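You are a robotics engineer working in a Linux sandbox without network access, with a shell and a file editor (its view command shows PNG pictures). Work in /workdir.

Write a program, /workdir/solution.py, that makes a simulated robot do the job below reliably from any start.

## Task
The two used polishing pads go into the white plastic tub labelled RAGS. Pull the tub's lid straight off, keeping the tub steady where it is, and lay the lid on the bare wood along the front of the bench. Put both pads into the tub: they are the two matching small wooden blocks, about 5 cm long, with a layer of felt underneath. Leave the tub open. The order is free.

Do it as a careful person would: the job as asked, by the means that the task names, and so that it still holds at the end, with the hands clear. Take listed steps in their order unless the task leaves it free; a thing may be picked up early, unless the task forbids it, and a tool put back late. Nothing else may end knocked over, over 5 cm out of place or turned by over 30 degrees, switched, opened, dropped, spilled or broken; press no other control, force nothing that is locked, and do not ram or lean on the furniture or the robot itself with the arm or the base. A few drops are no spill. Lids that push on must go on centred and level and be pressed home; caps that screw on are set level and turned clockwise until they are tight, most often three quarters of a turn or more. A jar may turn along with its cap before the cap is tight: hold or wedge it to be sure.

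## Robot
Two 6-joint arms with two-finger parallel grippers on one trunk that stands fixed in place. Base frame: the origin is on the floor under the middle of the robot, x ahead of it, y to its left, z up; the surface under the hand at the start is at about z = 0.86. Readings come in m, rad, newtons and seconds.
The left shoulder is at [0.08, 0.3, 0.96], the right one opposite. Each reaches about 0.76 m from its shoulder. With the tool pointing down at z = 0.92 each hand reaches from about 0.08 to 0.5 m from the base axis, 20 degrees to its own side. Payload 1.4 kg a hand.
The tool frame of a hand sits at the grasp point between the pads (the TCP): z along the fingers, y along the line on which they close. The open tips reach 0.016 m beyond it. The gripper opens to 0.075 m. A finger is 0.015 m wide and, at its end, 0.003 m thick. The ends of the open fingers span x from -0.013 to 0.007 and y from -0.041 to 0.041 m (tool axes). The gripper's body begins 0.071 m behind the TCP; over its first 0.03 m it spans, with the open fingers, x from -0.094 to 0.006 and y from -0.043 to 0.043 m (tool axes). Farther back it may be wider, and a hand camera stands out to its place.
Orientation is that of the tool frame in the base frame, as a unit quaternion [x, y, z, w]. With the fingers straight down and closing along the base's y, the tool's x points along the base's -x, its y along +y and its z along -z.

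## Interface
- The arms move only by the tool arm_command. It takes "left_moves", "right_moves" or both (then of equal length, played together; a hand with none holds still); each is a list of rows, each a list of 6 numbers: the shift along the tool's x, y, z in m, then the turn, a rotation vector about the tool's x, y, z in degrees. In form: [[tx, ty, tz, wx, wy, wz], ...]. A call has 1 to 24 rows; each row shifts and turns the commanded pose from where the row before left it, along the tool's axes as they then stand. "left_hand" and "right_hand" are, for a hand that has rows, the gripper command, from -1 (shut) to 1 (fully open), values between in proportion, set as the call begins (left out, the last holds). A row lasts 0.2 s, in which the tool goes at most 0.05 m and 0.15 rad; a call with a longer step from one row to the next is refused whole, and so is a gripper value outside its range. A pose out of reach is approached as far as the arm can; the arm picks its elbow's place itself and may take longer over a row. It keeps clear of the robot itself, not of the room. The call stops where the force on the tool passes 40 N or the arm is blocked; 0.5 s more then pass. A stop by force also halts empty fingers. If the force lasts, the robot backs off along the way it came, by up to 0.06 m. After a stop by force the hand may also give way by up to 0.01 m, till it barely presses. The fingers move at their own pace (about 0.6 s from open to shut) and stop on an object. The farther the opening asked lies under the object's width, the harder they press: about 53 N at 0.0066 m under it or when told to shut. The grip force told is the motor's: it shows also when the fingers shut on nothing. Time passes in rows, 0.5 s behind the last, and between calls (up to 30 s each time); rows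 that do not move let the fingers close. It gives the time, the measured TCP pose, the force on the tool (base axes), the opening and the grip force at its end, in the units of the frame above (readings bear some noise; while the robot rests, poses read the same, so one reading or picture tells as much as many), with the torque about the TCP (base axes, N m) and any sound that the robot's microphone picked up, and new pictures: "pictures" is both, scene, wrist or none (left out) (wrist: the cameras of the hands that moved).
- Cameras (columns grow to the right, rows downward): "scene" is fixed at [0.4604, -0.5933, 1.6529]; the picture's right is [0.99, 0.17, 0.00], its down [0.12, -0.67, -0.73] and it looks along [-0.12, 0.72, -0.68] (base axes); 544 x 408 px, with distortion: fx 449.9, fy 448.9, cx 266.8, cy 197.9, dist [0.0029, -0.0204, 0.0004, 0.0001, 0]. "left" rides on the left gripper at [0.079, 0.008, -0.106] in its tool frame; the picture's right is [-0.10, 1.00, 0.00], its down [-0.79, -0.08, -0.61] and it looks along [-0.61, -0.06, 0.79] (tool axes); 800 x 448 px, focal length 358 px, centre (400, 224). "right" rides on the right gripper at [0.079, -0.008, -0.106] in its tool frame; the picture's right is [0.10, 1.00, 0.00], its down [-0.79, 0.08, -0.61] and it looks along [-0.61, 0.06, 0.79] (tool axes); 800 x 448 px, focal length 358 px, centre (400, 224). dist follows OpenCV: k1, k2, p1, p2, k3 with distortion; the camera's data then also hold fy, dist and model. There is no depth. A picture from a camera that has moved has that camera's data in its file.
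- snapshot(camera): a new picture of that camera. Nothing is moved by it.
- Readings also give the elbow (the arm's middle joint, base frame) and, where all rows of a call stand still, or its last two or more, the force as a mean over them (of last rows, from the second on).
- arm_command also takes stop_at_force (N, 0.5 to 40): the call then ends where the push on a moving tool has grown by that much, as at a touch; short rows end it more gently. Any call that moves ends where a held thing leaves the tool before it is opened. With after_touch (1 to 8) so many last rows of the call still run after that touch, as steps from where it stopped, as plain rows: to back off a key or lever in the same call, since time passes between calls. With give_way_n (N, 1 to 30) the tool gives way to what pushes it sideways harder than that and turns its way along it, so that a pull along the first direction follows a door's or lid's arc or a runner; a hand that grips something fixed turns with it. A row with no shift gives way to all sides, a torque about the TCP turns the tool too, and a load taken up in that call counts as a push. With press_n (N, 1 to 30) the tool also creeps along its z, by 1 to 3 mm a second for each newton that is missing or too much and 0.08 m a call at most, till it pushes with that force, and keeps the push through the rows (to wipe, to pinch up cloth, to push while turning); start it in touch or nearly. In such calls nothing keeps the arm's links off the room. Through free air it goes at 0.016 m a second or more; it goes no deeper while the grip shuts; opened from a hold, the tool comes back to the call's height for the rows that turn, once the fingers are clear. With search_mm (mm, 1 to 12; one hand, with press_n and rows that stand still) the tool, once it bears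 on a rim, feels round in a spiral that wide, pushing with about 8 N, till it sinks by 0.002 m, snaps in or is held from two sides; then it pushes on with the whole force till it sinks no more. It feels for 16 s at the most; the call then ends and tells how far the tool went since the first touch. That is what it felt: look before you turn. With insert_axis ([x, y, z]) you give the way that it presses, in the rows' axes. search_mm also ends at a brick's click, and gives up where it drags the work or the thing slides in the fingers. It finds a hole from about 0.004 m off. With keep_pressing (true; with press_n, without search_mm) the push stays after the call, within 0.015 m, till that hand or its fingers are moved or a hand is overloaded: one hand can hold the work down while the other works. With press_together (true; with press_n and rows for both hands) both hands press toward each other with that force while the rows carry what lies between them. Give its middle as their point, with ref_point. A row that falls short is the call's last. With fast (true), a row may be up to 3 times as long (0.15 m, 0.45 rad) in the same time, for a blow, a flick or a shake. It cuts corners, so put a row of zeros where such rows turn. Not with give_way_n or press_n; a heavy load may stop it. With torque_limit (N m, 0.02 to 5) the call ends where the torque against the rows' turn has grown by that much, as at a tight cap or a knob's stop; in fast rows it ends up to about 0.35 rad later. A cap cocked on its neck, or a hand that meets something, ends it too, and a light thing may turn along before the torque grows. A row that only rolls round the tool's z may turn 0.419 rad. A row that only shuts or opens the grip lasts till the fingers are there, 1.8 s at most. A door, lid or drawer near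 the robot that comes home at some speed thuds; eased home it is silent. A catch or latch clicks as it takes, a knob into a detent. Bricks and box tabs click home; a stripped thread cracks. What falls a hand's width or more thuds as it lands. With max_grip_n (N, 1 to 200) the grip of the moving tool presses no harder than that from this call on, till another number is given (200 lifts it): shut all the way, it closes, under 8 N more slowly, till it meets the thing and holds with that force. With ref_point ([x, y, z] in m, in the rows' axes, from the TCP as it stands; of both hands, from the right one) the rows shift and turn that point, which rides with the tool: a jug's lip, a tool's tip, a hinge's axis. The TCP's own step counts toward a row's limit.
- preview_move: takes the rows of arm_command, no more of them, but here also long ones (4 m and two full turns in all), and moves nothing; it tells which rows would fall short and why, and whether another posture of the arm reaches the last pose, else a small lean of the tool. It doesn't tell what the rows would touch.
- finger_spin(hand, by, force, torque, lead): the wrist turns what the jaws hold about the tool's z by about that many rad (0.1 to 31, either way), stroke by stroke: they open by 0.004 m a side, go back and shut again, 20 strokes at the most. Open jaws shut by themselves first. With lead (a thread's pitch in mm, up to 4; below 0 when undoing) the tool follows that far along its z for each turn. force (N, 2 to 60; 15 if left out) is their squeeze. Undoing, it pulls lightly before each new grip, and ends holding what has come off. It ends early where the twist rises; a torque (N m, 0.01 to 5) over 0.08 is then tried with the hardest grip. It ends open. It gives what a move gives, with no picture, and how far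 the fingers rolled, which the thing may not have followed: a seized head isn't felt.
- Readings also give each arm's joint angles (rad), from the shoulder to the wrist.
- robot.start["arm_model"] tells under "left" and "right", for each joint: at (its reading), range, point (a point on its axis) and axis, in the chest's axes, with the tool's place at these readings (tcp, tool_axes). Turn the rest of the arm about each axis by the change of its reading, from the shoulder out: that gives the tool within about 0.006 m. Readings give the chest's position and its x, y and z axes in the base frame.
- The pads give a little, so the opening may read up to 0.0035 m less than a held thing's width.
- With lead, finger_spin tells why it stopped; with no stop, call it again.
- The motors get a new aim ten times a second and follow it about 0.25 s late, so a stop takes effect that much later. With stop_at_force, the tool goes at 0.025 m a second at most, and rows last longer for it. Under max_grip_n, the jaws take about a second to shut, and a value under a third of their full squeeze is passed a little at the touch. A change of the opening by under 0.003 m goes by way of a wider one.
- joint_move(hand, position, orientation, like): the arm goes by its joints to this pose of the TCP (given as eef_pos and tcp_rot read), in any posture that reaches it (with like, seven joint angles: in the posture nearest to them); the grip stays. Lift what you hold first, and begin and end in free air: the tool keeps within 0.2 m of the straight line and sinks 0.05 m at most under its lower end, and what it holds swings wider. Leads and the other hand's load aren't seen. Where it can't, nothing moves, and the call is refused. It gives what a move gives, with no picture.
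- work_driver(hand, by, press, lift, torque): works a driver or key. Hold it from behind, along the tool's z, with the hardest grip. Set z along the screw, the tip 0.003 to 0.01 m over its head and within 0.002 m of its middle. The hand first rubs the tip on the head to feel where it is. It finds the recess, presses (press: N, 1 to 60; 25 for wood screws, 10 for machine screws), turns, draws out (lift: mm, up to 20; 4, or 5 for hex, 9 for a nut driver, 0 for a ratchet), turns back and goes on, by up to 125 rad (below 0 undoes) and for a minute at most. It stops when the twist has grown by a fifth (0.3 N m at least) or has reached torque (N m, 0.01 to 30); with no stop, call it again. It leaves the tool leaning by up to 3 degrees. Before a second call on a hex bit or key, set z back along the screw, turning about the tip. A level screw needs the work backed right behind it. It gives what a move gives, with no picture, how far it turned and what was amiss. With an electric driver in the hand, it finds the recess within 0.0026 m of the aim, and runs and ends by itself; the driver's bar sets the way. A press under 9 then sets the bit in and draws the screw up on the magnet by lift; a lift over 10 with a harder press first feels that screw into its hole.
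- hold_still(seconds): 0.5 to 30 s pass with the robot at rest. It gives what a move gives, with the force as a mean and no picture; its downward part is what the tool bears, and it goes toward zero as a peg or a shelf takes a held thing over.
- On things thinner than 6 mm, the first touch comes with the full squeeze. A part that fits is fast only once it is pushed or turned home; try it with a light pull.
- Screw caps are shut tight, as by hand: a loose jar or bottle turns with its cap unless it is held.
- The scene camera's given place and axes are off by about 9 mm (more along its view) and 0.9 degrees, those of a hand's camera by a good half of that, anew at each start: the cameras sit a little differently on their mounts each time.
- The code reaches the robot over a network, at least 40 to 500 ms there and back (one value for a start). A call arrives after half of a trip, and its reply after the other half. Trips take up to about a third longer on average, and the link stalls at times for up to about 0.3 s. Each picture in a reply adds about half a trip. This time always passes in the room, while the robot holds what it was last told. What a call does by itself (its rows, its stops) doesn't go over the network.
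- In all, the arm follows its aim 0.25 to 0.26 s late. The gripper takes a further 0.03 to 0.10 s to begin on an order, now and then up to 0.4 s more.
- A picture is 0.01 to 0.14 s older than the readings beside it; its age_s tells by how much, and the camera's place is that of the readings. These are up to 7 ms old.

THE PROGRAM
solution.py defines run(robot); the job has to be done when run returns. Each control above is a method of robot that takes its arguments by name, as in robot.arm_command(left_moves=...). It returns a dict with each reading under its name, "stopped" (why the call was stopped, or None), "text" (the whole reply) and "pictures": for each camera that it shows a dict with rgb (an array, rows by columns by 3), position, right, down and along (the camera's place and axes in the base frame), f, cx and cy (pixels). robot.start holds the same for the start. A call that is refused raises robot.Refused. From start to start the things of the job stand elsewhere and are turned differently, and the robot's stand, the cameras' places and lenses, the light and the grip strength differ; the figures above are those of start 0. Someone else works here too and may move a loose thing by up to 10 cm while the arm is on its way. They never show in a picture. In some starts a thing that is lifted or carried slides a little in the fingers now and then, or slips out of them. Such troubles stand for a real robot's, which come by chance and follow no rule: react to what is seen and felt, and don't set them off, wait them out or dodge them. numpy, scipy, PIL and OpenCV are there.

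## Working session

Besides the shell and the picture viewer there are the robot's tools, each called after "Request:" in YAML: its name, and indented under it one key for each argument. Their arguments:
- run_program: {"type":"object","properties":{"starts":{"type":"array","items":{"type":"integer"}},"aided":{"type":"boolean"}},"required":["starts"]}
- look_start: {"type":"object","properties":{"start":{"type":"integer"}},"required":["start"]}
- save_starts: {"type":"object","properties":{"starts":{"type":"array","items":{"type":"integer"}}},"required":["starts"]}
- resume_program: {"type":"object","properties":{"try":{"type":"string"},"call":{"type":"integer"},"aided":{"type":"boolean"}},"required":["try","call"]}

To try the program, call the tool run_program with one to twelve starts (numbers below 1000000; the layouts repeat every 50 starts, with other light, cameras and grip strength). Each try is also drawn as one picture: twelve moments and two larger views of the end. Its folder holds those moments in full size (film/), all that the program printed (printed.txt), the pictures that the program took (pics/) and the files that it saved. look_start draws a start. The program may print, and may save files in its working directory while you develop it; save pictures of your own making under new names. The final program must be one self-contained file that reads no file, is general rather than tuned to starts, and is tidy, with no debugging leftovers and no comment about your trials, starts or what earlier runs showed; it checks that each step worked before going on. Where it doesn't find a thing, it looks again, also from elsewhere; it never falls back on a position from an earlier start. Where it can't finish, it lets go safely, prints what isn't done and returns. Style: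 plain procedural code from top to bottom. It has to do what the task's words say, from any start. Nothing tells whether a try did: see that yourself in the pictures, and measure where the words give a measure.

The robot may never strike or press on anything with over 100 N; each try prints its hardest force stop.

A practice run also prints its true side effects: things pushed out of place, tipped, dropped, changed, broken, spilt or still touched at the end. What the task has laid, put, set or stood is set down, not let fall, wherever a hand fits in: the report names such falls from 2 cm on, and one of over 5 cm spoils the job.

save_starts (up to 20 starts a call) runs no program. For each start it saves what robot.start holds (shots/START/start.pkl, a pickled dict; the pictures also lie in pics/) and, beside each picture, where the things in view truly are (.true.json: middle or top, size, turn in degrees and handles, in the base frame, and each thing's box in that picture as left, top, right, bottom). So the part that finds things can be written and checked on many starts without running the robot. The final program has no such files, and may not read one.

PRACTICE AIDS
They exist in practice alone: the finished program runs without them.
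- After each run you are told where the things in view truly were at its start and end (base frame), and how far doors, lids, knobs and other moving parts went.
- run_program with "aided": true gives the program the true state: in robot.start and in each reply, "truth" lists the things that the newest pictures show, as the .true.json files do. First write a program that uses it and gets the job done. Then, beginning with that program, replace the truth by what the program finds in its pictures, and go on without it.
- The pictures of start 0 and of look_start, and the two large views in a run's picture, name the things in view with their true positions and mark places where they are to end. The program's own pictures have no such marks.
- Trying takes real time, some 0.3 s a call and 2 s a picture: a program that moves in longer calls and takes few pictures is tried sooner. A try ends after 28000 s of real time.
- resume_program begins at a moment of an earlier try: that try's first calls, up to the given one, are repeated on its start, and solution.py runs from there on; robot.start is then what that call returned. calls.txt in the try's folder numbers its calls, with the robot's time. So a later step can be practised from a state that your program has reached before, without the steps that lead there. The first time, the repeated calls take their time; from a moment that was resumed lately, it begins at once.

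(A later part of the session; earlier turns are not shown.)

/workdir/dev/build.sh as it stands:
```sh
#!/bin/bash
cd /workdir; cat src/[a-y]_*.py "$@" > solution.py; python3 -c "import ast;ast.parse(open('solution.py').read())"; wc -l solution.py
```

View /workdir/dev/end122_0.png

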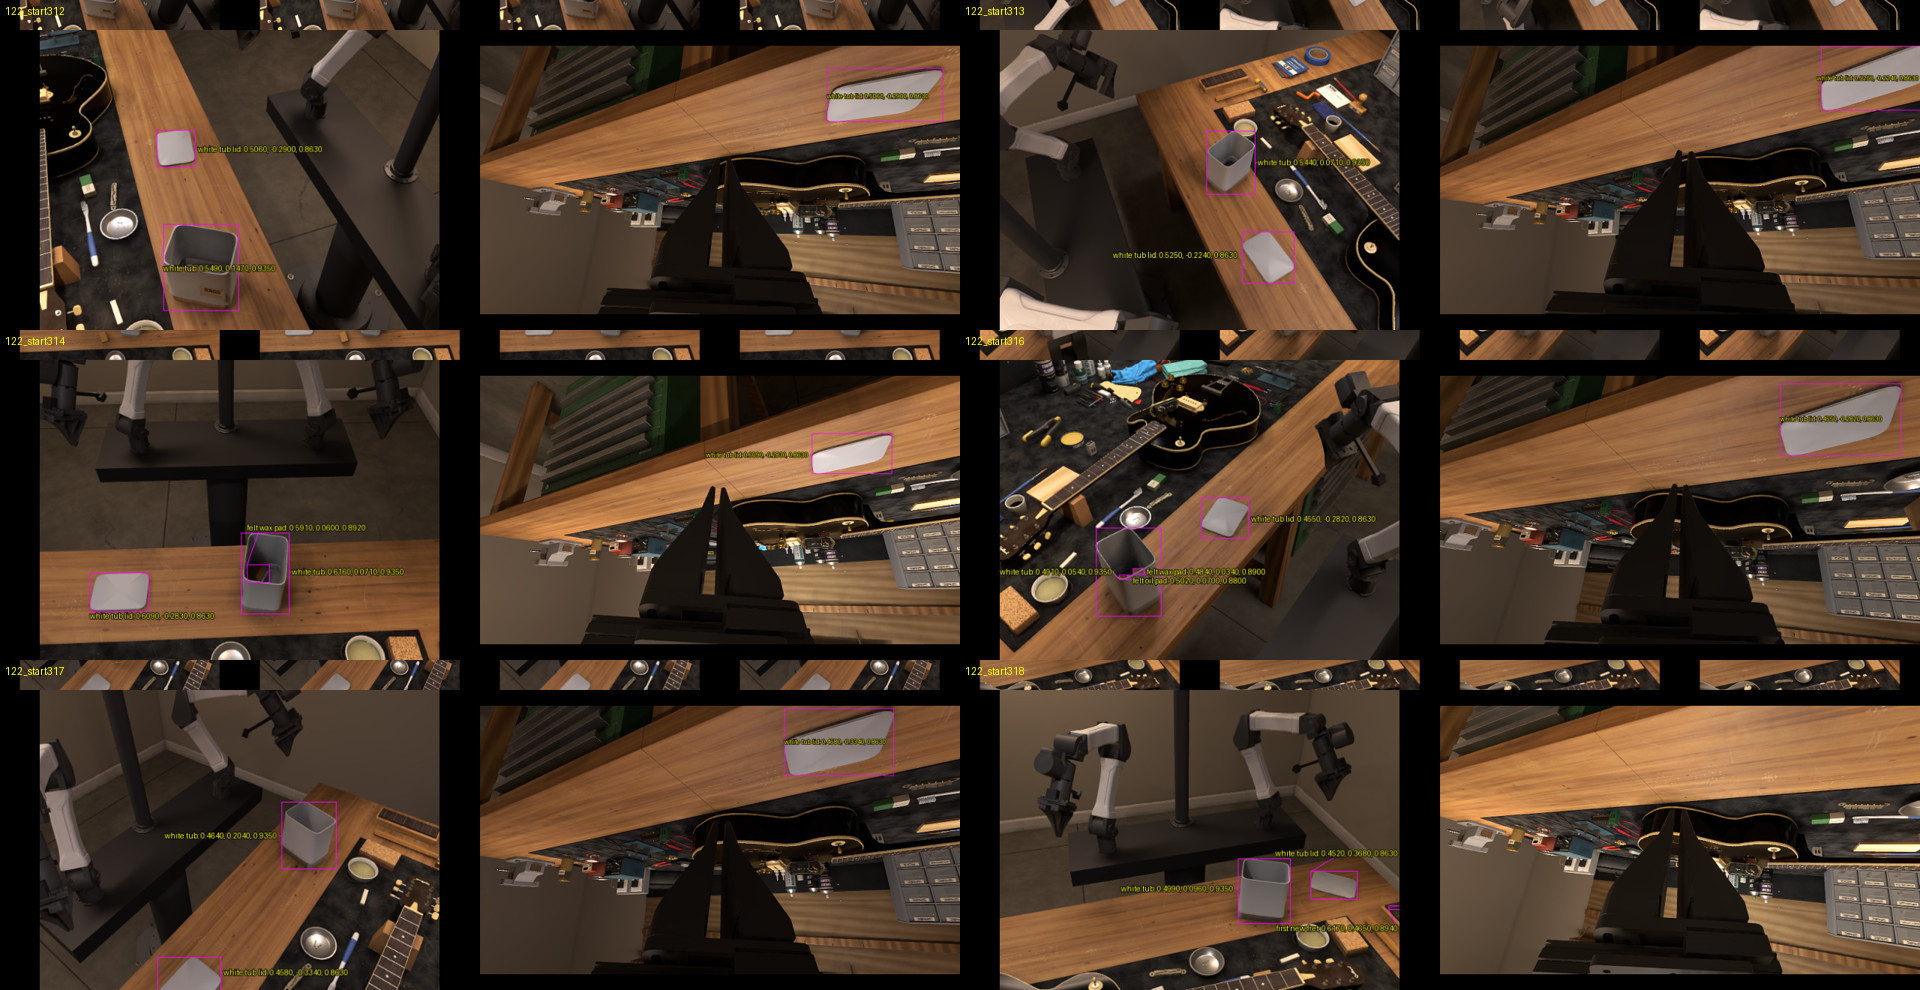

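View /workdir/dev/end122_1.png

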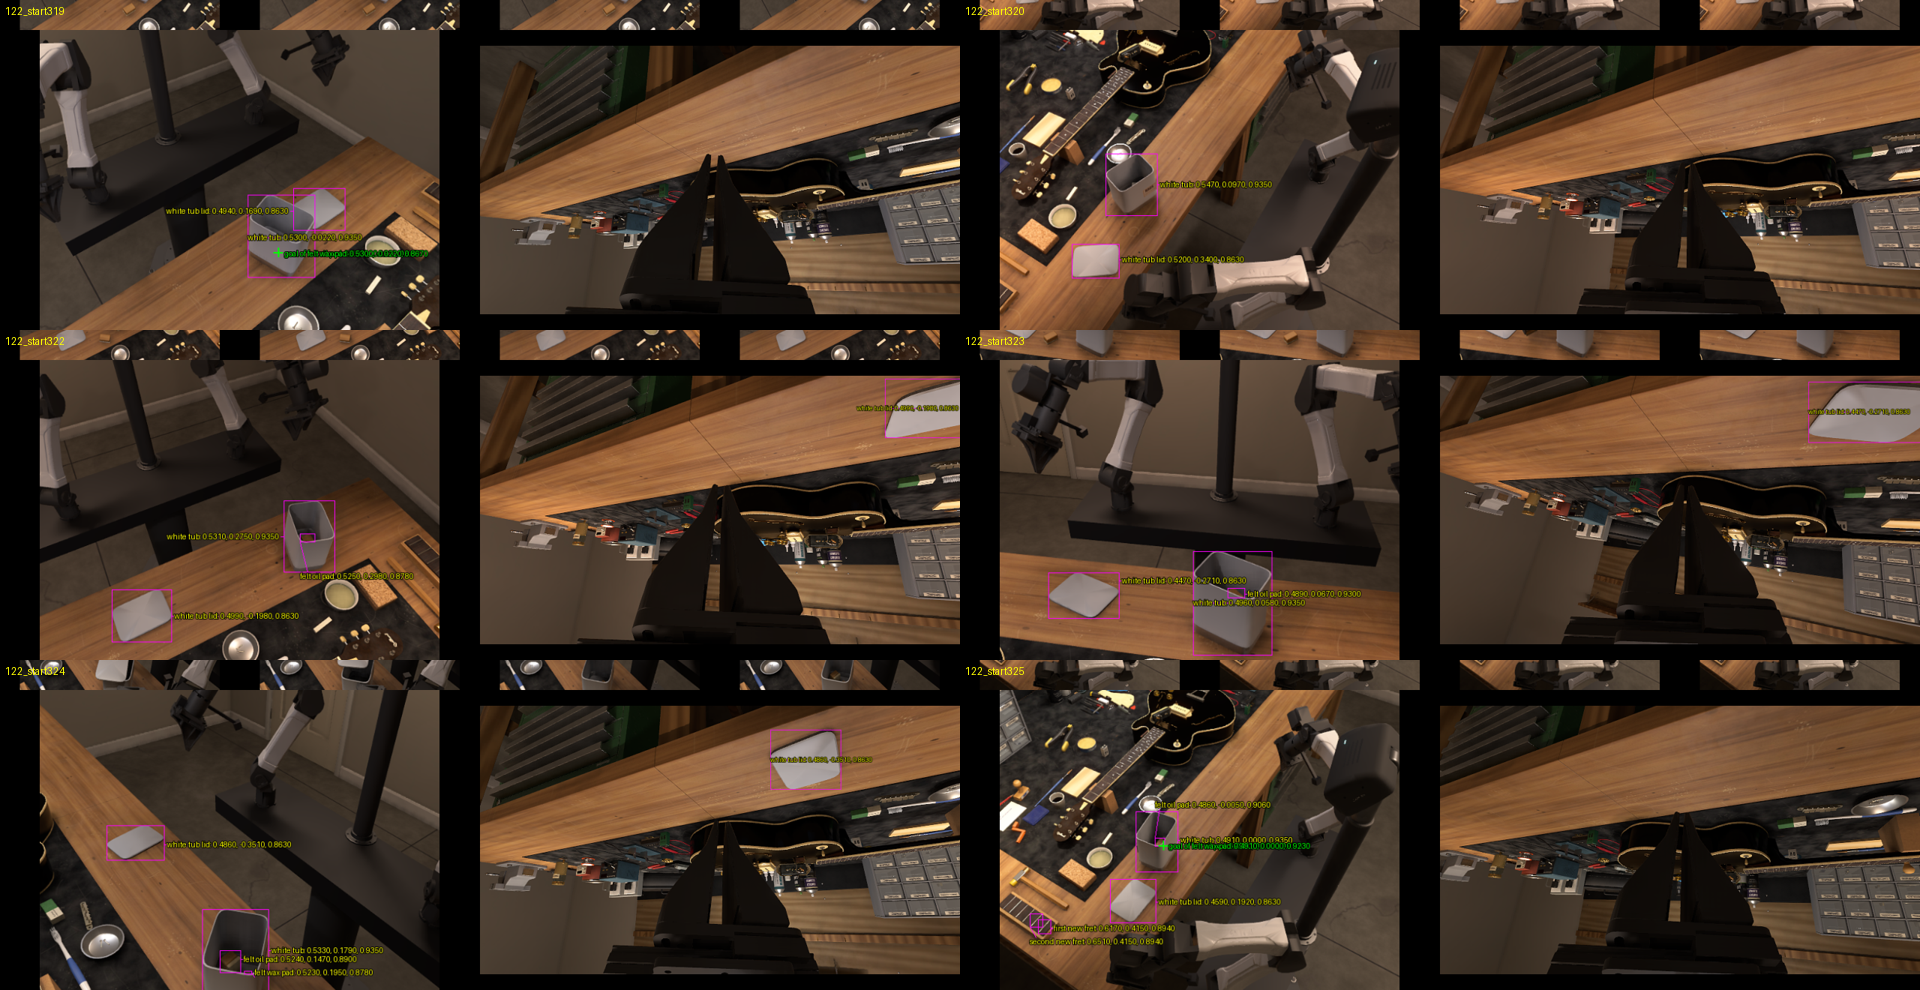

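```bash
cd /workdir; python3 - <<'E'
from PIL import Image, ImageDraw
fs=['013_left','014_right','020_right','023_right','107_scene','109_right','123_left','124_right','143_left','144_right','163_left','164_right']
m=Image.new('RGB',(1800,1360))
for i,f in enumerate(fs):
    im=Image.open(f'runs/122_start324/pics/{f}.png').convert('RGB'); im.thumbnail((600,340)); ImageDraw.Draw(im).text((5,5),f,fill=(255,255,0))
    m.paste(im,((i%3)*600,(i//3)*340))
m.save('dev/t324.png')
E
ls dev/*.py; cat dev/z_log.py
```

```text
dev/alt.py
dev/brims.py
dev/cur.py
dev/e1.py
dev/e10.py
dev/e11.py
dev/e12.py
dev/e13.py
dev/e14.py
dev/e15.py
dev/e16.py
dev/e17.py
dev/e18.py
dev/e19.py
dev/e2.py
dev/e20.py
dev/e21.py
dev/e22.py
dev/e23.py
dev/e24.py
dev/e3.py
dev/e4.py
dev/e5.py
dev/e6.py
dev/e7.py
dev/e8.py
dev/e9.py
dev/ed.py
dev/ends.py
dev/ex.py
dev/final_v1.py
dev/final_v2.py
dev/final_v3.py
dev/final_v4.py
dev/final_v5.py
dev/final_v6.py
dev/fit.py
dev/geo.py
dev/h296.py
dev/h296b.py
dev/hbrim.py
dev/hbshow.py
dev/hcache.py
dev/hfit.py
dev/hpop.py
dev/hres.py
dev/hshow.py
dev/kin.py
dev/ladder.py
dev/lag.py
dev/lib.py
dev/lidmeasure.py
dev/lidoff.py
dev/mont.py
dev/mv.py
dev/off.py
dev/peek.py
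dev/peek2.py
dev/pops.py
dev/probe.py
dev/probe2.py
dev/strips.py
dev/strips2.py
dev/strips3.py
dev/strips4.py
dev/t1.py
dev/t10.py
dev/t11.py
dev/t12.py
dev/t13.py
dev/t14.py
dev/t15.py
dev/t16.py
dev/t17.py
dev/t18.py
dev/t19.py
dev/t2.py
dev/t20.py
dev/t21.py
dev/t22.py
dev/t23.py
dev/t24.py
dev/t25.py
dev/t26.py
dev/t27.py
dev/t28.py
dev/t29.py
dev/t3.py
dev/t30.py
dev/t4.py
dev/t40.py
dev/t41.py
dev/t42.py
dev/t43.py
dev/t44.py
dev/t45.py
dev/t46.py
dev/t47.py
dev/t48.py
dev/t49.py
dev/t5.py
dev/t50.py
dev/t51.py
dev/t52.py
dev/t53.py
dev/t54.py
dev/t55.py
dev/t56.py
dev/t57.py
dev/t58.py
dev/t59.py
dev/t6.py
dev/t60.py
dev/t61.py
dev/t62.py
dev/t63.py
dev/t64.py
dev/t65.py
dev/t66.py
dev/t67.py
dev/t68.py
dev/t7.py
dev/t8.py
dev/t9.py
dev/val.py
dev/val2.py
dev/vis.py
dev/z_cage.py
dev/z_drag.py
dev/z_drop.py
dev/z_drop2.py
dev/z_exp1.py
dev/z_exp2.py
dev/z_exp3.py
dev/z_fine.py
dev/z_high.py
dev/z_log.py
dev/z_nolift.py
dev/z_peek.py
dev/z_popstop.py
dev/z_reach.py
dev/z_spat.py
dev/z_stop.py
dev/z_truthpads.py


# ======== development add-on
import pickle, time, traceback
from PIL import Image
np.set_printoptions(precision=3, suppress=True, linewidth=200)
D = SimpleNamespace(n=0, calls=0, truth={}, s=None, depth=0, t=0)
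def log(*a):
    with open("log.txt", "a") as f: print(f"[{D.calls} t={D.t:.0f}]", *a, file=f)
def _truth(r):
    for t in r.get("truth") or []: D.truth[t["name"]] = t
def T(name):
    t = D.truth.get(name)
    return None if t is None else np.r_[t["centre"][:2], np.radians(t["yaw"])]
def things():
    return " ".join(f"{k[-7:]}:{D.truth[k]['centre']}y{D.truth[k]['yaw']:.0f}t{D.truth[k]['tilt']}" for k in ("white tub", "white tub lid", "felt oil pad", "felt wax pad") if k in D.truth)
class Proxy:
    def __init__(self, robot): self.r = robot; self.start = robot.start; self.Refused = robot.Refused; _truth(robot.start)
    def snapshot(self, camera):
        r = self.r.snapshot(camera=camera); D.calls += 1; _truth(r); D.pic = r["pictures"][camera]; D.snap = {k: v for k, v in r.items() if k != "pictures"}; return r
    def arm_command(self, **kw):
        r = self.r.arm_command(**kw); D.calls += 1; D.t = r["t"]
        if "out of reach" in r["text"]: log("   !", [l for l in r["text"].splitlines() if "out of reach" in l])
        if r["stopped"] or r.get("heard"): log("   !", r["stopped"], r.get("heard"))
        return r
    def joint_move(self, **kw):
        r = self.r.joint_move(**kw); D.calls += 1; D.t = r["t"]; log("  rebase", kw["hand"], r["stopped"]); return r
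    def __getattr__(self, k): return getattr(self.r, k)
def state(s):
    return {k: v for k, v in vars(s).items() if k not in ("robot", "scene", "reading", "views", "tub_edges", "brace")} | {"reading": {k: v for k, v in s.reading.items() if k != "pictures"}}
_take_view = take_view
def take_view(s, camera, target=None):
    v = _take_view(s, camera, target); D.n += 1
    pickle.dump(dict(pic=D.pic, camera=camera, target=target, s=state(s), truth=dict(D.truth), snap=D.snap, stage=D.stage), open(f"v{D.n:02d}.pkl", "wb"))
    D.view = v
    return v
_sight = sight
def sight(s, hand, view, edges, guesses, *a, **k):
    t0 = time.process_time(); score, rel = _sight(s, hand, view, edges, guesses, *a, **k)
    here = seen_place(s, hand, rel); M = rel[1] @ tool_pose(s, hand)[1].T
    names = ["felt oil pad", "felt wax pad"] if edges is pad_edges else ["white tub"]
    tr = min([T(n) for n in names if T(n) is not None] or [here], key=lambda t: length((t - here)[:2]))
    log(f"  v{D.n:02d} sight {hand} {edges.__name__} score {score:.2f} h {rel[0][2]:.3f} at {here} vs truth {((here - tr)[:2] * 1000).round()} {np.degrees(wrap(here[2] - tr[2], np.pi)):.0f}deg dz {(rel[0][2] + BENCH - tool_pose(s, hand)[0][2]) * 1000:.1f} tilt {np.degrees(np.arccos(M[2, 2])):.1f} ({time.process_time() - t0:.1f}s)")
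    im = D.pic["rgb"].copy(); m = view.hidden > 0; im[m] = (im[m] * 0.7 + [0, 0, 50]).astype(np.uint8)
    cam = rel[0] + rel[1] @ s.mount[hand][0], rel[1] @ s.mount[hand][1]
    for u in project(view, edges(cam[0])[0], cam): cv2.circle(im, tuple(int(round(v)) for v in np.clip(u, -999, 9999)), 1, (0, 255, 0), -1)
    Image.fromarray(im).save(f"v{D.n:02d}.png")
    return score, rel
D.stage = ""
def traced(name, look):
    f = globals()[name]
    def g(s, *a, **k):
        log(name, *[x for x in a if isinstance(x, (str, float))]); D.stage = name
        pickle.dump((state(s), [x for x in a if isinstance(x, np.ndarray)]), open(f"s{D.calls}_{name}.pkl", "wb"))
        try:
            return f(s, *a, **k)
        except Setback as e:
            log("  SETBACK in", name, e); raise
        finally:
            if look and AIDED: s.robot.snapshot(camera="scene"); log("  after", name, things(), "w", [round(opening_of(s, h), 4) for h in SIDE])
    globals()[name] = g
for _n, _l in (("look_for_tub", 0), ("look_over_bench", 0), ("brace_tub", 1), ("loosen_lid", 1), ("push_lid_back", 1), ("lid_juts_out", 0), ("pinch_lid", 0), ("lift_lid", 1), ("draw_lid", 1), ("lay_lid", 1), ("pick_pad", 1), ("stow_pad", 1)):
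    if _n in globals(): traced(_n, _l)
_plan_brace = plan_brace
def plan_brace(s):
    P = _plan_brace(s)
    log("  plan", f"{P.cost:.2f}", P.hand, {h: (round(np.degrees(wrap(s.tub[2] + f * np.pi / 2))), "skew", round(np.degrees(np.arcsin(np.cross(wall(s, f)[0], R[:, 2])[2]))), "pitch", float(round(-R[2, 2], 2)), "roll", round(R[2, 1]), "shift", float(round(sh, 3)), "half", float(wall(s, f)[1])) for h, (f, R, sh, _) in P.holds.items()})
    return P
_press = press
def press(s, rests, forces, *a, **k):
    _press(s, rests, forces, *a, **k)
    log("  press", {h: ((tool_pose(s, h)[0] + tool_pose(s, h)[1] @ TIP - arm_pose(h, rests[h])[0] - arm_pose(h, rests[h])[1] @ TIP) * 1000).round(1) for h in rests}, {h: np.round(s.reading[h + "_wrist_force"]) for h in rests})
_set_grip = set_grip
def set_grip(s, hand, opening, *a, **k):
    _set_grip(s, hand, opening, *a, **k)
    log("  grip", hand, round(opening, 3), "->", opening_of(s, hand), s.reading[hand + "_grip_force"], "true tcp", true_pose(s, hand)[0].round(4))
_plan_lay = plan_lay
def plan_lay(s, *a):
    spot = _plan_lay(s, *a); log("  lay at", spot, "strip", round(s.strip, 3)); return spot
_find_pads = find_pads
def find_pads(s, view, places, least):
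    D.fits = None; pads = _find_pads(s, view, places, least)
    tr = [T(n) for n in ("felt oil pad", "felt wax pad") if T(n) is not None]
    def err(p):
        e = min([np.r_[(p - t)[:2] * 1000, np.degrees(wrap(p[2] - t[2], np.pi))].round() for t in tr] or [np.full(3, 999)], key=lambda e: length(e[:2]))
        return e if length(e[:2]) < 45 else f"FALSE{p.round(2)}"
    log(f"  v{D.n:02d} pads {len(pads)}:", *[f"{a:.2f}{err(b)}" for a, b in (D.fits or [])[:4]])
    return pads
_search = search
def search(view, edges, *a, **k):
    D.fits = _search(view, edges, *a, **k)
    if edges is not pad_edges and D.fits: log(f"  v{D.n:02d} search", edges.__name__, [round(float(a), 2) for a, b in D.fits[:3]], D.fits[0][1])
    return D.fits
_play = play
def play(s, paths, rest=1, openings=None, **k):
    before = {h: (arm_angles(h, *s.aim[h]), posture(s, h)) for h in SIDE}
    _play(s, paths, rest, openings, **k)
    with open("moves.txt", "a") as f:
        for h in SIDE:
            print(D.calls, D.stage or "-", h, len(paths[h][0]) if h in paths else 0, rest, *np.r_[before[h][0], before[h][1], arm_angles(h, *s.aim[h]), posture(s, h)].round(5), file=f)
_settle = settle
def settle(s, goals, *a, **k):
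    n = D.calls; _settle(s, goals, *a, **k)
    log("  settle", D.calls - n, {h: ((true_pose(s, h)[0] - g[0]) * 1000).round() for h, g in goals.items()})
_plan_grasp = plan_grasp
def plan_grasp(s, hand, *a):
    g = _plan_grasp(s, hand, *a); log("  grasp", hand, f"cost {g.cost:.2f} az {g.azimuth:.2f} pitch {g.pitch:.2f} w {g.width}"); return g
_plan_release = plan_release
def plan_release(s, hand, *a):
    g = _plan_release(s, hand, *a); log("  release", hand, f"cost {g.cost:.2f} depth {g.above[2] - g.p[2] - 0.055:.3f} pitch {-np.arcsin(g.R[2, 2]):.2f}"); return g
_run = run
def run(robot):
    global AIDED
    AIDED = "truth" in robot.start
    try:
        _run(Proxy(robot))
    except Exception:
        log(traceback.format_exc()); print("CRASH", traceback.format_exc()[-400:])
    log("end", things())
_take_hold = take_hold
def take_hold(s, hand, name, *a, **k):
    _take_hold(s, hand, name, *a, **k)
    if name == "pad" and AIDED:
        s.robot.snapshot(camera=hand); Image.fromarray(D.pic["rgb"]).save(f"g{D.calls}.png"); log("  held", things())
if "sight_brim" in globals():
    _sight_brim = sight_brim
    def sight_brim(s, hand):
        z = s.error[hand][0][2]; _sight_brim(s, hand); log(f"  v{D.n:02d} brim {hand} rise {(z - s.error[hand][0][2]) * 1000:.1f}")
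```

View /workdir/dev/t324.png

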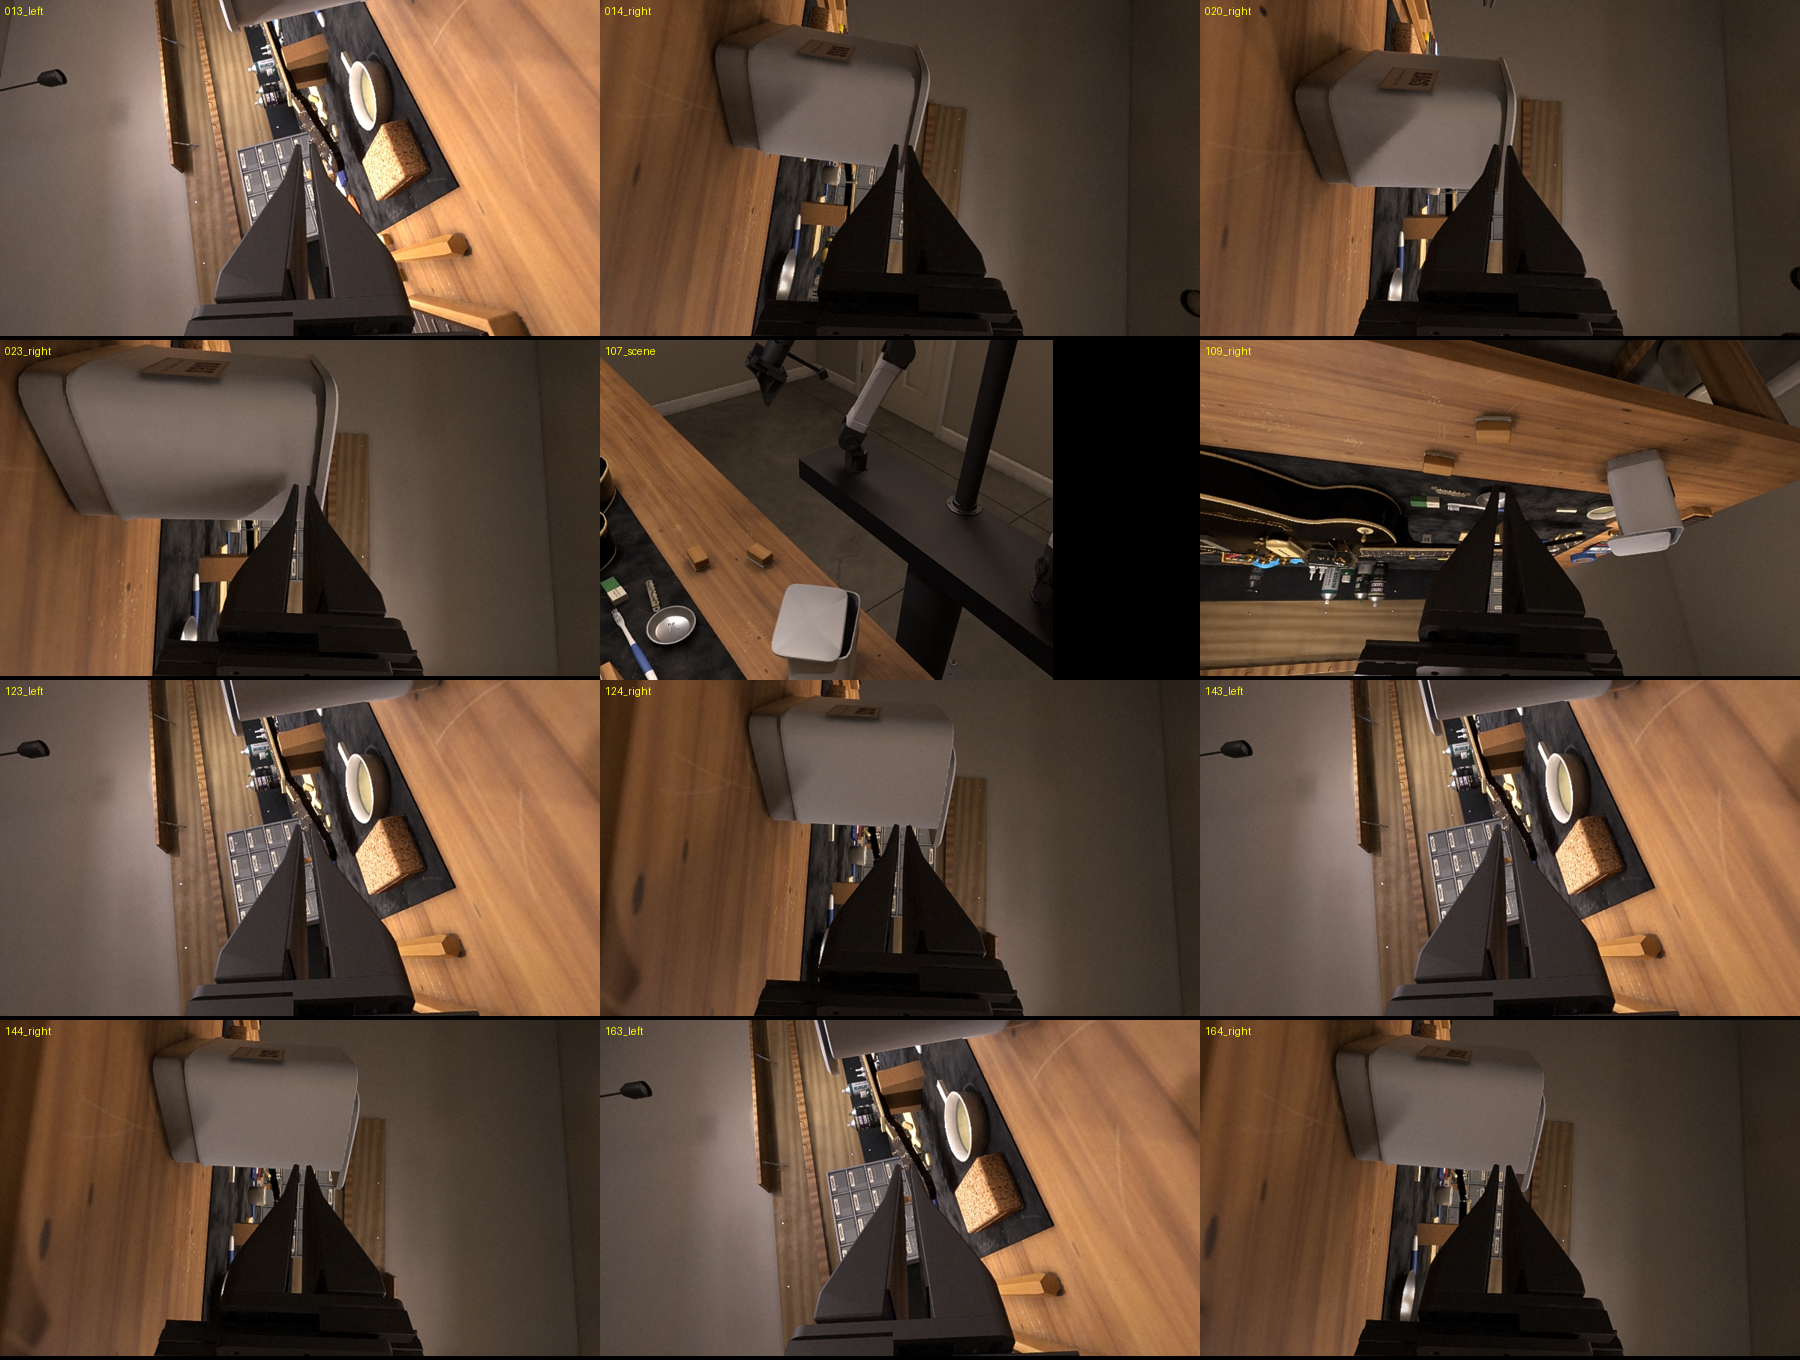

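```bash
cd /workdir; dev/build.sh dev/z_log.py
```

```text
1745 solution.py
```

Request:
run_program:
  starts: [324,314,310]
  aided: true

```text
start 324: the program ran to its end; ended at 289 s after 139 calls; force stops 0; side effects: none; picture: runs/123_start324/film.png
truly, at the start (base frame, m): white tub middle [0.525, 0.17, 0.935], turned -139.0 degrees; bench front strip top [0.505, -0.6, 0.86], turned -90.0 degrees; felt oil pad middle [0.58, -0.203, 0.874], turned 86.0 degrees; felt wax pad middle [0.469, -0.132, 0.874], turned 104.0 degrees; white tub lid middle [0.525, 0.17, 1.014], turned -139.0 degrees; oil dish middle [0.695, 0.23, 0.874], turned -90.0 degrees; guitar bridge middle [0.695, -0.165, 0.869], turned -10.0 degrees; green buffing compound bar middle [0.753, -0.218, 0.871], turned -84.0 degrees; pickup screw middle [0.688, -0.065, 0.869], turned -77.0 degrees; pickup screw middle [0.699, -0.068, 0.869], turned -109.0 degrees; steel screw dish middle [0.695, -0.065, 0.872], turned -90.0 degrees; practice fingerboard middle [0.745, 0.515, 0.875], turned -90.0 degrees; old toothbrush middle [0.765, -0.07, 0.871], turned -88.0 degrees
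truly, at the end (base frame, m): white tub middle [0.529, 0.174, 0.935], turned -137.0 degrees; bench front strip top [0.505, -0.6, 0.86], turned -90.0 degrees; felt oil pad middle [0.535, 0.194, 0.88], turned -48.0 degrees; felt wax pad middle [0.5, 0.162, 0.88], turned -109.0 degrees; white tub lid middle [0.506, -0.323, 0.863], turned -177.0 degrees
truly, parts that move: low E tuning key turns from 0 (shut) to 360 (open) degrees: -0 at the start, -0 to -0 on the way, -0 at the end; A tuning key turns from 0 (shut) to 360 (open) degrees: -0 at the start, -0 to -0 on the way, -0 at the end; D tuning key turns from 0 (shut) to 360 (open) degrees: -0 at the start, -0 to -0 on the way, -0 at the end; first new fret slides from 0 (shut) to 2 (open) mm: 0 at the start, 0 to 0 on the way, 0 at the end; second new fret slides from 0 (shut) to 2 (open) mm: 0 at the start, 0 to 0 on the way, 0 at the end; third new fret slides from 0 (shut) to 2 (open) mm: 0 at the start, 0 to 0 on the way, 0 at the end; pickup selector switch turns from -22 (shut) to 22 (open) degrees: -0 at the start, -0 to -0 on the way, -0 at the end; bass thumbwheel turns from 0 (shut) to 360 (open) degrees: 0 at the start, 0 to 0 on the way, 0 at the end
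Setback: the left camera does not show the pad where it was expected.

start 314: the program ran to its end; ended at 256 s after 127 calls; force stops 0; side effects: none; picture: runs/123_start314/film.png
truly, at the start (base frame, m): white tub middle [0.609, 0.063, 0.935], turned -11.0 degrees; bench front strip top [0.605, -0.55, 0.86], turned -90.0 degrees; felt oil pad middle [0.685, -0.065, 0.874], turned -164.0 degrees; felt wax pad middle [0.549, -0.109, 0.874], turned -127.0 degrees; white tub lid middle [0.609, 0.063, 1.014], turned -11.0 degrees; oil dish middle [0.795, 0.28, 0.874], turned -90.0 degrees; sanding block middle [0.815, 0.37, 0.878], turned -2.0 degrees; guitar bridge middle [0.795, -0.115, 0.869], turned -10.0 degrees
truly, at the end (base frame, m): white tub middle [0.617, 0.066, 0.935], turned -11.0 degrees; bench front strip top [0.605, -0.55, 0.86], turned -90.0 degrees; felt oil pad middle [0.595, 0.085, 0.88], turned -164.0 degrees; white tub lid middle [0.606, -0.282, 0.863], turned -89.0 degrees
truly, parts that move: pickup selector switch turns from -22 (shut) to 22 (open) degrees: -0 at the start, -0 to -0 on the way, -0 at the end; first new fret slides from 0 (shut) to 2 (open) mm: 0 at the start, 0 to 0 on the way, 0 at the end; second new fret slides from 0 (shut) to 2 (open) mm: 0 at the start, 0 to 0 on the way, 0 at the end; low E tuning key turns from 0 (shut) to 360 (open) degrees: -0 at the start, -0 to -0 on the way, -0 at the end; high E tuning key turns from 0 (shut) to 360 (open) degrees: 0 at the start, 0 to 0 on the way, 0 at the end; A tuning key turns from 0 (shut) to 360 (open) degrees: -0 at the start, -0 to -0 on the way, -0 at the end; D tuning key turns from 0 (shut) to 360 (open) degrees: -0 at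 the start, -0 to -0 on the way, -0 at the end

start 310: the program ran to its end; ended at 229 s after 118 calls; force stops 0; side effects: none; picture: runs/123_start310/film.png
truly, at the start (base frame, m): white tub middle [0.527, 0.224, 0.935], turned 104.0 degrees; felt oil pad middle [0.604, -0.078, 0.874], turned -100.0 degrees; felt wax pad middle [0.524, -0.118, 0.874], turned -126.0 degrees; white tub lid middle [0.527, 0.224, 1.014], turned 104.0 degrees; guitar bridge middle [0.695, -0.115, 0.869], turned -10.0 degrees; pickup selector switch middle [0.75, -0.284, 0.967], turned to -0.0 degrees (shut -22.0, open 22.0); green buffing compound bar middle [0.753, -0.168, 0.871], turned -84.0 degrees; oil dish middle [0.695, 0.28, 0.874], turned -90.0 degrees; steel screw dish middle [0.695, -0.015, 0.872], turned -90.0 degrees; bone nut blank middle [0.735, 0.195, 0.866], turned -82.0 degrees
truly, at the end (base frame, m): white tub middle [0.531, 0.234, 0.935], turned 102.0 degrees; bench front strip top [0.505, -0.55, 0.86], turned -90.0 degrees; felt oil pad middle [0.505, 0.236, 0.878], turned -82.0 degrees; felt wax pad middle [0.554, 0.241, 0.878], turned 109.0 degrees
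truly, parts that move: pickup selector switch turns from -22 (shut) to 22 (open) degrees: -0 at the start, -0 to -0 on the way, -0 at the end; low E tuning key turns from 0 (shut) to 360 (open) degrees: -0 at the start, -0 to -0 on the way, -0 at the end; A tuning key turns from 0 (shut) to 360 (open) degrees: -0 at the start, -0 to -0 on the way, -0 at the end; D tuning key turns from 0 (shut) to 360 (open) degrees: -0 at the start, -0 to -0 on the way, -0 at the end; first new fret slides from 0 (shut) to 2 (open) mm: 0 at the start, 0 to 0 on the way, 0 at the end; second new fret slides from 0 (shut) to 2 (open) mm: 0 at the start, 0 to 0 on the way, 0 at the end; third new fret slides from 0 (shut) to 2 (open) mm: 0 at the start, 0 to 0 on the way, 0 at the end; bass thumbwheel turns from 0 (shut) to 360 (open) degrees: 0 at the start, 0 to 0 on the way, 0 at the end
```

```bash
cd /workdir; cp dev/final_v6.py solution.py; cut -c1-230 runs/123_start324/log.txt | head -110
```

```text
[1 t=0]   v01 search shut_tub_edges [0.53, 0.46, 0.21] [0.538 0.177 0.723]
[2 t=3] look_for_tub
[6 t=10]   v02 search shut_tub_edges [0.54, 0.29, 0.28] [0.538 0.177 0.734]
[6 t=10] look_over_bench
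[8 t=14]   v03 sight right shut_tub_edges score 0.56 h 0.195 at [0.534 0.173 0.697] vs truth [9. 3.] -1deg dz -23.2 tilt 2.3 (1.4s)
[8 t=14]   v03 pads 2: 0.39[0. 9. 6.] 0.38[2. 2. 3.] 0.23FALSE[0.58 0.07 1.41] 0.20[  3.  22. -17.]
[8 t=14]   plan 2.74 right {'right': (42, 'skew', 0, 'pitch', -0.06, 'roll', 1, 'shift', 0.0, 'half', 0.064), 'left': (-138, 'skew', 73, 'pitch', 0.2, 'roll', -1, 'shift', -0.0, 'half', 0.064)}
[8 t=14] brace_tub
[11 t=26]   v04 sight left shut_tub_edges score 0.54 h 0.140 at [0.527 0.172 0.722] vs truth [2. 2.] 0deg dz 2.4 tilt 2.6 (2.1s)
[12 t=26]   v05 sight right shut_tub_edges score 0.55 h 0.136 at [0.517 0.171 0.715] vs truth [-8.  1.] -0deg dz -20.9 tilt 4.4 (2.5s)
[14 t=36]   settle 2 {'right': array([ 0., -1., -0.]), 'left': array([1., 0., 0.])}
[15 t=36]   v06 sight left shut_tub_edges score 0.48 h 0.129 at [0.528 0.17  0.72 ] vs truth [ 3. -0.] 0deg dz -2.3 tilt 2.4 (0.5s)
[16 t=36]   v07 sight right shut_tub_edges score 0.55 h 0.138 at [0.518 0.168 0.718] vs truth [-7. -2.] 0deg dz -21.2 tilt 4.5 (0.6s)
[18 t=43]   settle 2 {'right': array([ 0.,  1., -2.])}
[19 t=43]   v08 brim right rise -1.0
[20 t=43]   after brace_tub ite tub:[0.525, 0.17, 0.935]y-139t0 tub lid:[0.525, 0.17, 1.014]y-139t0 oil pad:[0.58, -0.203, 0.874]y86t0 wax pad:[0.469, -0.132, 0.874]y104t0 w [0.0046, 0.0046]
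[20 t=43] loosen_lid
[23 t=50]   settle 3 {'right': array([-2.,  3., -3.]), 'left': array([ 1., -0.,  2.])}
[25 t=53]   settle 2 {'right': array([-0., -0.,  2.]), 'left': array([2., 1., 2.])}
[26 t=55]   press {'left': array([-1.3,  0.2, -3.3]), 'right': array([-0.1,  0.3,  0.2])} {'left': array([1., 2., 0.]), 'right': array([-1., -2.,  0.])}
[27 t=57]   press {'left': array([-2.2, -0.2, -4.5]), 'right': array([ 0.2, -0. ,  0.1])} {'left': array([3., 5., 1.]), 'right': array([-3., -3.,  1.])}
[28 t=59]   grip right 0.011 -> 0.0113 0.1 true tcp [0.464 0.116 0.995]
[29 t=60]   grip right 0.015 -> 0.0153 0.0 true tcp [0.464 0.116 0.996]
[30 t=61]    ! None pop
[30 t=61]   grip right 0.019 -> 0.019 0.1 true tcp [0.464 0.116 0.997]
[31 t=62]   grip right 0.026 -> 0.026 0.1 true tcp [0.464 0.116 0.999]
[32 t=65]   press {'left': array([ 0.1,  0.8, -2.3]), 'right': array([-0.7, -0.3,  6.6])} {'left': array([3., 2., 1.]), 'right': array([ 0., -1.,  0.])}
[33 t=67]   press {'left': array([ 0.9,  1.9, -1.8]), 'right': array([-1.3,  0.5,  3.5])} {'left': array([-4., -1.,  1.]), 'right': array([-0.,  0.,  1.])}
[34 t=67]   after loosen_lid ite tub:[0.527, 0.173, 0.935]y-137t0 tub lid:[0.526, 0.173, 1.016]y-137t1 oil pad:[0.58, -0.203, 0.874]y86t0 wax pad:[0.469, -0.132, 0.874]y104t0 w [0.0046, 0.026]
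[35 t=69]   grip right 0.004 -> 0.0042 0.0 true tcp [0.463 0.117 0.996]
[36 t=70] draw_lid
[38 t=73]   settle 2 {'left': array([-1.,  1., -0.])}
[41 t=77]   settle 2 {'right': array([-1.,  2., -4.])}
[43 t=80]   settle 2 {'right': array([-0.,  1.,  0.])}
[44 t=84]   grip right 0 -> 0.0062 12.5 true tcp [0.466 0.12  1.016]
[46 t=87]   settle 2 {'right': array([-0., -0.,  2.])}
[48 t=90]   settle 2 {'right': array([ 1., -1.,  2.])}
[49 t=92]   grip right 0.03 -> 0.0302 0.2 true tcp [0.45  0.104 1.025]
[50 t=92]   after draw_lid ite tub:[0.528, 0.174, 0.935]y-137t0 tub lid:[0.51, 0.161, 1.014]y-137t0 oil pad:[0.58, -0.203, 0.874]y86t0 wax pad:[0.469, -0.132, 0.874]y104t0 w [0.0046, 0.0302]
[50 t=92] lift_lid
[52 t=96]   settle 1 {'right': array([-1.,  0., -0.])}
[54 t=99]   settle 2 {'right': array([-0.,  0., -1.])}
[55 t=101]   grip right 0 -> 0.0062 57.3 true tcp [0.461 0.114 1.015]
[56 t=103]   settle 1 {'right': array([-0.,  0., -7.])}
[57 t=103]   v09 sight right open_tub_edges score 0.58 h 0.186 at [0.518 0.176 0.73 ] vs truth [-10.   2.] -1deg dz -22.2 tilt 3.5 (0.7s)
[58 t=107]   settle 1 {'left': array([-1., -0.,  2.])}
[59 t=107]   after lift_lid ite tub:[0.528, 0.174, 0.935]y-137t0 tub lid:[0.51, 0.162, 1.047]y-137t1 oil pad:[0.58, -0.203, 0.874]y86t0 wax pad:[0.469, -0.132, 0.874]y104t0 w [0.0046, 0.0062]
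[59 t=107] lay_lid
[60 t=112]   lay at [ 0.504 -0.34   0.   ] strip 0.504
[62 t=120]   settle 1 {'right': array([ 0., -1.,  3.])}
[63 t=122]   grip right 0.03 -> 0.0301 0.3 true tcp [ 0.457 -0.343  0.926]
[67 t=128]   after lay_lid ite tub:[0.528, 0.174, 0.935]y-137t0 tub lid:[0.506, -0.323, 0.863]y-177t0 oil pad:[0.58, -0.203, 0.874]y86t0 wax pad:[0.469, -0.132, 0.874]y104t0 w [0.0046, 0.0301]
[67 t=128] look_for_tub
[69 t=132]   v10 search open_tub_edges [0.52, 0.29, 0.29] [0.524 0.174 0.713]
[69 t=132] look_over_bench
[69 t=132]   v10 search lid_edges [0.75, 0.4, 0.34] [ 0.507 -0.316  0.023]
[71 t=137]   v11 sight right open_tub_edges score 0.62 h 0.224 at [0.536 0.175 0.719] vs truth [8. 1.] -2deg dz -6.4 tilt 3.3 (1.6s)
[71 t=137]   v11 pads 2: 0.47[-14.  -0.  -0.] 0.46[-12.  -2.  -2.] 0.23FALSE[0.57 0.06 1.41] 0.19FALSE[ 0.59 -0.15  1.04]
[71 t=137] pick_pad
[71 t=137]   grasp left cost 0.17 az 4.95 pitch 0.86 w 0.032
[71 t=137]   grasp right cost 0.08 az 1.81 pitch 1.13 w 0.032
[71 t=137]   release left cost -0.02 depth 0.002 pitch 0.77
[71 t=137]   release right cost 0.19 depth -0.008 pitch 0.35
[74 t=149]   v12 pads 1: 0.44[-2. 20. -2.] 0.20[  2. -20. -19.] 0.19[10.  9. 80.] 0.18[ -6.  23. -11.]
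[74 t=149]   v12 sight left pad_edges score 0.46 h 0.107 at [ 0.473 -0.127  1.782] vs truth [4. 5.] -2deg dz 11.7 tilt 2.9 (0.2s)
[74 t=149]   grasp left cost 0.17 az 4.92 pitch 0.86 w 0.032
[75 t=152]   settle 1 {'left': array([ 3., -2.,  2.])}
[76 t=152]   v13 sight left pad_edges score 0.18 h 0.053 at [ 0.479 -0.11   1.825] vs truth [-48.  55.] 5deg dz 1.2 tilt 2.0 (0.2s)
[76 t=152]   SETBACK in pick_pad the left camera does not show the pad where it was expected
[77 t=152]   after pick_pad ite tub:[0.528, 0.174, 0.935]y-137t0 tub lid:[0.506, -0.323, 0.863]y-177t0 oil pad:[0.58, -0.203, 0.874]y86t0 wax pad:[0.527, -0.165, 0.874]y100t0 w [0.0745, 0.0042]
[77 t=152] look_for_tub
[80 t=160]   v14 search open_tub_edges [0.51, 0.29, 0.28] [0.524 0.174 0.711]
[80 t=160] look_over_bench
[82 t=165]   v15 sight right open_tub_edges score 0.63 h 0.215 at [0.537 0.176 0.734] vs truth [9. 2.] -1deg dz -6.7 tilt 3.3 (1.5s)
[82 t=165]   v15 pads 1: 0.45[-19.  -3.  -4.] 0.29[-19.  -2. -31.] 0.24[-21.  -3.  43.] 0.19[-15. -17.  43.]
[84 t=170]   v16 sight right open_tub_edges score 0.62 h 0.216 at [0.547 0.176 0.738] vs truth [19.  2.] -1deg dz -12.0 tilt 3.3 (1.4s)
[84 t=170]   v16 pads 2: 0.45[-29. -10.  -2.] 0.43[-33. -12.  -2.] 0.41[-31.  -8.  -4.] 0.28[-23. -18. -87.]
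[84 t=170] pick_pad
[84 t=170]   grasp left cost 1.88 az 5.07 pitch 0.72 w 0.032
[84 t=170]   grasp right cost 0.92 az 6.40 pitch 0.99 w 0.052
[84 t=170]   release left cost -0.02 depth 0.002 pitch 0.77
[84 t=170]   release right cost 1.10 depth -0.008 pitch 0.35
[88 t=181]   v17 pads 1: 0.50[ 9.  7. -2.] 0.44[ 9.  8. -2.] 0.23[ 9.  2. -7.] 0.19[20. 12. 31.]
[88 t=181]   v17 sight left pad_edges score 0.50 h 0.117 at [ 0.534 -0.159  1.718] vs truth [7. 6.] -2deg dz 11.1 tilt 1.8 (0.2s)
[88 t=181]   grasp left cost 2.76 az 5.22 pitch 0.72 w 0.032
[90 t=186]   settle 2 {'left': array([-3.,  1., -6.])}
[91 t=186]   v18 sight left pad_edges score 0.46 h 0.048 at [ 0.535 -0.163  1.715] vs truth [8. 2.] -2deg dz 9.6 tilt 1.9 (0.2s)
[91 t=186]   grasp left cost 3.34 az 5.10 pitch 0.65 w 0.032
[92 t=189]   settle 1 {'left': array([-0.,  1.,  1.])}
[93 t=191]   settle 1 {'left': array([-1., -1., -2.])}
[94 t=193]   grip left 0 -> 0.0311 57.3 true tcp [ 0.528 -0.149  0.88 ]
[95 t=193]   held ite tub:[0.528, 0.174, 0.935]y-137t0 tub lid:[0.506, -0.323, 0.863]y-177t0 oil pad:[0.58, -0.203, 0.874]y86t0 wax pad:[0.528, -0.162, 0.874]y112t0
[97 t=196]   after pick_pad ite tub:[0.528, 0.174, 0.935]y-137t0 tub lid:[0.506, -0.323, 0.863]y-177t0 oil pad:[0.58, -0.203, 0.874]y86t0 wax pad:[0.524, -0.159, 0.912]y112t2 w [0.0311, 0.0042]
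[97 t=196] stow_pad
[97 t=196]   release left cost -0.02 depth 0.002 pitch 0.77
[99 t=200]   v19 sight left open_tub_edges score 0.52 h 0.180 at [0.533 0.183 0.762] vs truth [5. 9.] 1deg dz 6.1 tilt 2.7 (1.5s)
[99 t=200]   release left cost 0.06 depth 0.002 pitch 0.77
[102 t=209]   settle 2 {'left': array([-1.,  4.,  0.])}
[103 t=212]   settle 1 {'left': array([ 1., -3.,  2.])}
[104 t=214]   grip left 0.044 -> 0.0441 0.0 true tcp [0.521 0.171 1.02 ]
[106 t=216]   after stow_pad ite tub:[0.528, 0.174, 0.935]y-137t0 tub lid:[0.506, -0.323, 0.863]y-177t0 oil pad:[0.58, -0.203, 0.874]y86t0 wax pad:[0.519, 0.17, 0.88]y-99t90 w [0.0441, 0.0042]
[106 t=216] look_for_tub
[109 t=222]   v20 search open_tub_edges [0.53, 0.28, 0.25] [0.523 0.174 0.715]
[109 t=222] look_over_bench
[111 t=227]   v21 sight right open_tub_edges score 0.62 h 0.222 at [0.535 0.176 0.739] vs truth [7. 2.] -1deg dz -7.3 tilt 3.3 (1.6s)
[111 t=227]   v21 pads 1: 0.46[-16.  -3.   5.] 0.24FALSE[0.56 0.06 1.41] 0.19FALSE[0.56 0.   1.42] 0.18[-16. -15.  43.]
[111 t=227] pick_pad
[111 t=227]   grasp left cost 31.88 az 5.22 pitch 0.65 w 0.032
[111 t=227]   grasp right cost 0.80 az 6.31 pitch 1.13 w 0.052
[111 t=227]   release left cost 0.06 depth 0.002 pitch 0.77
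```

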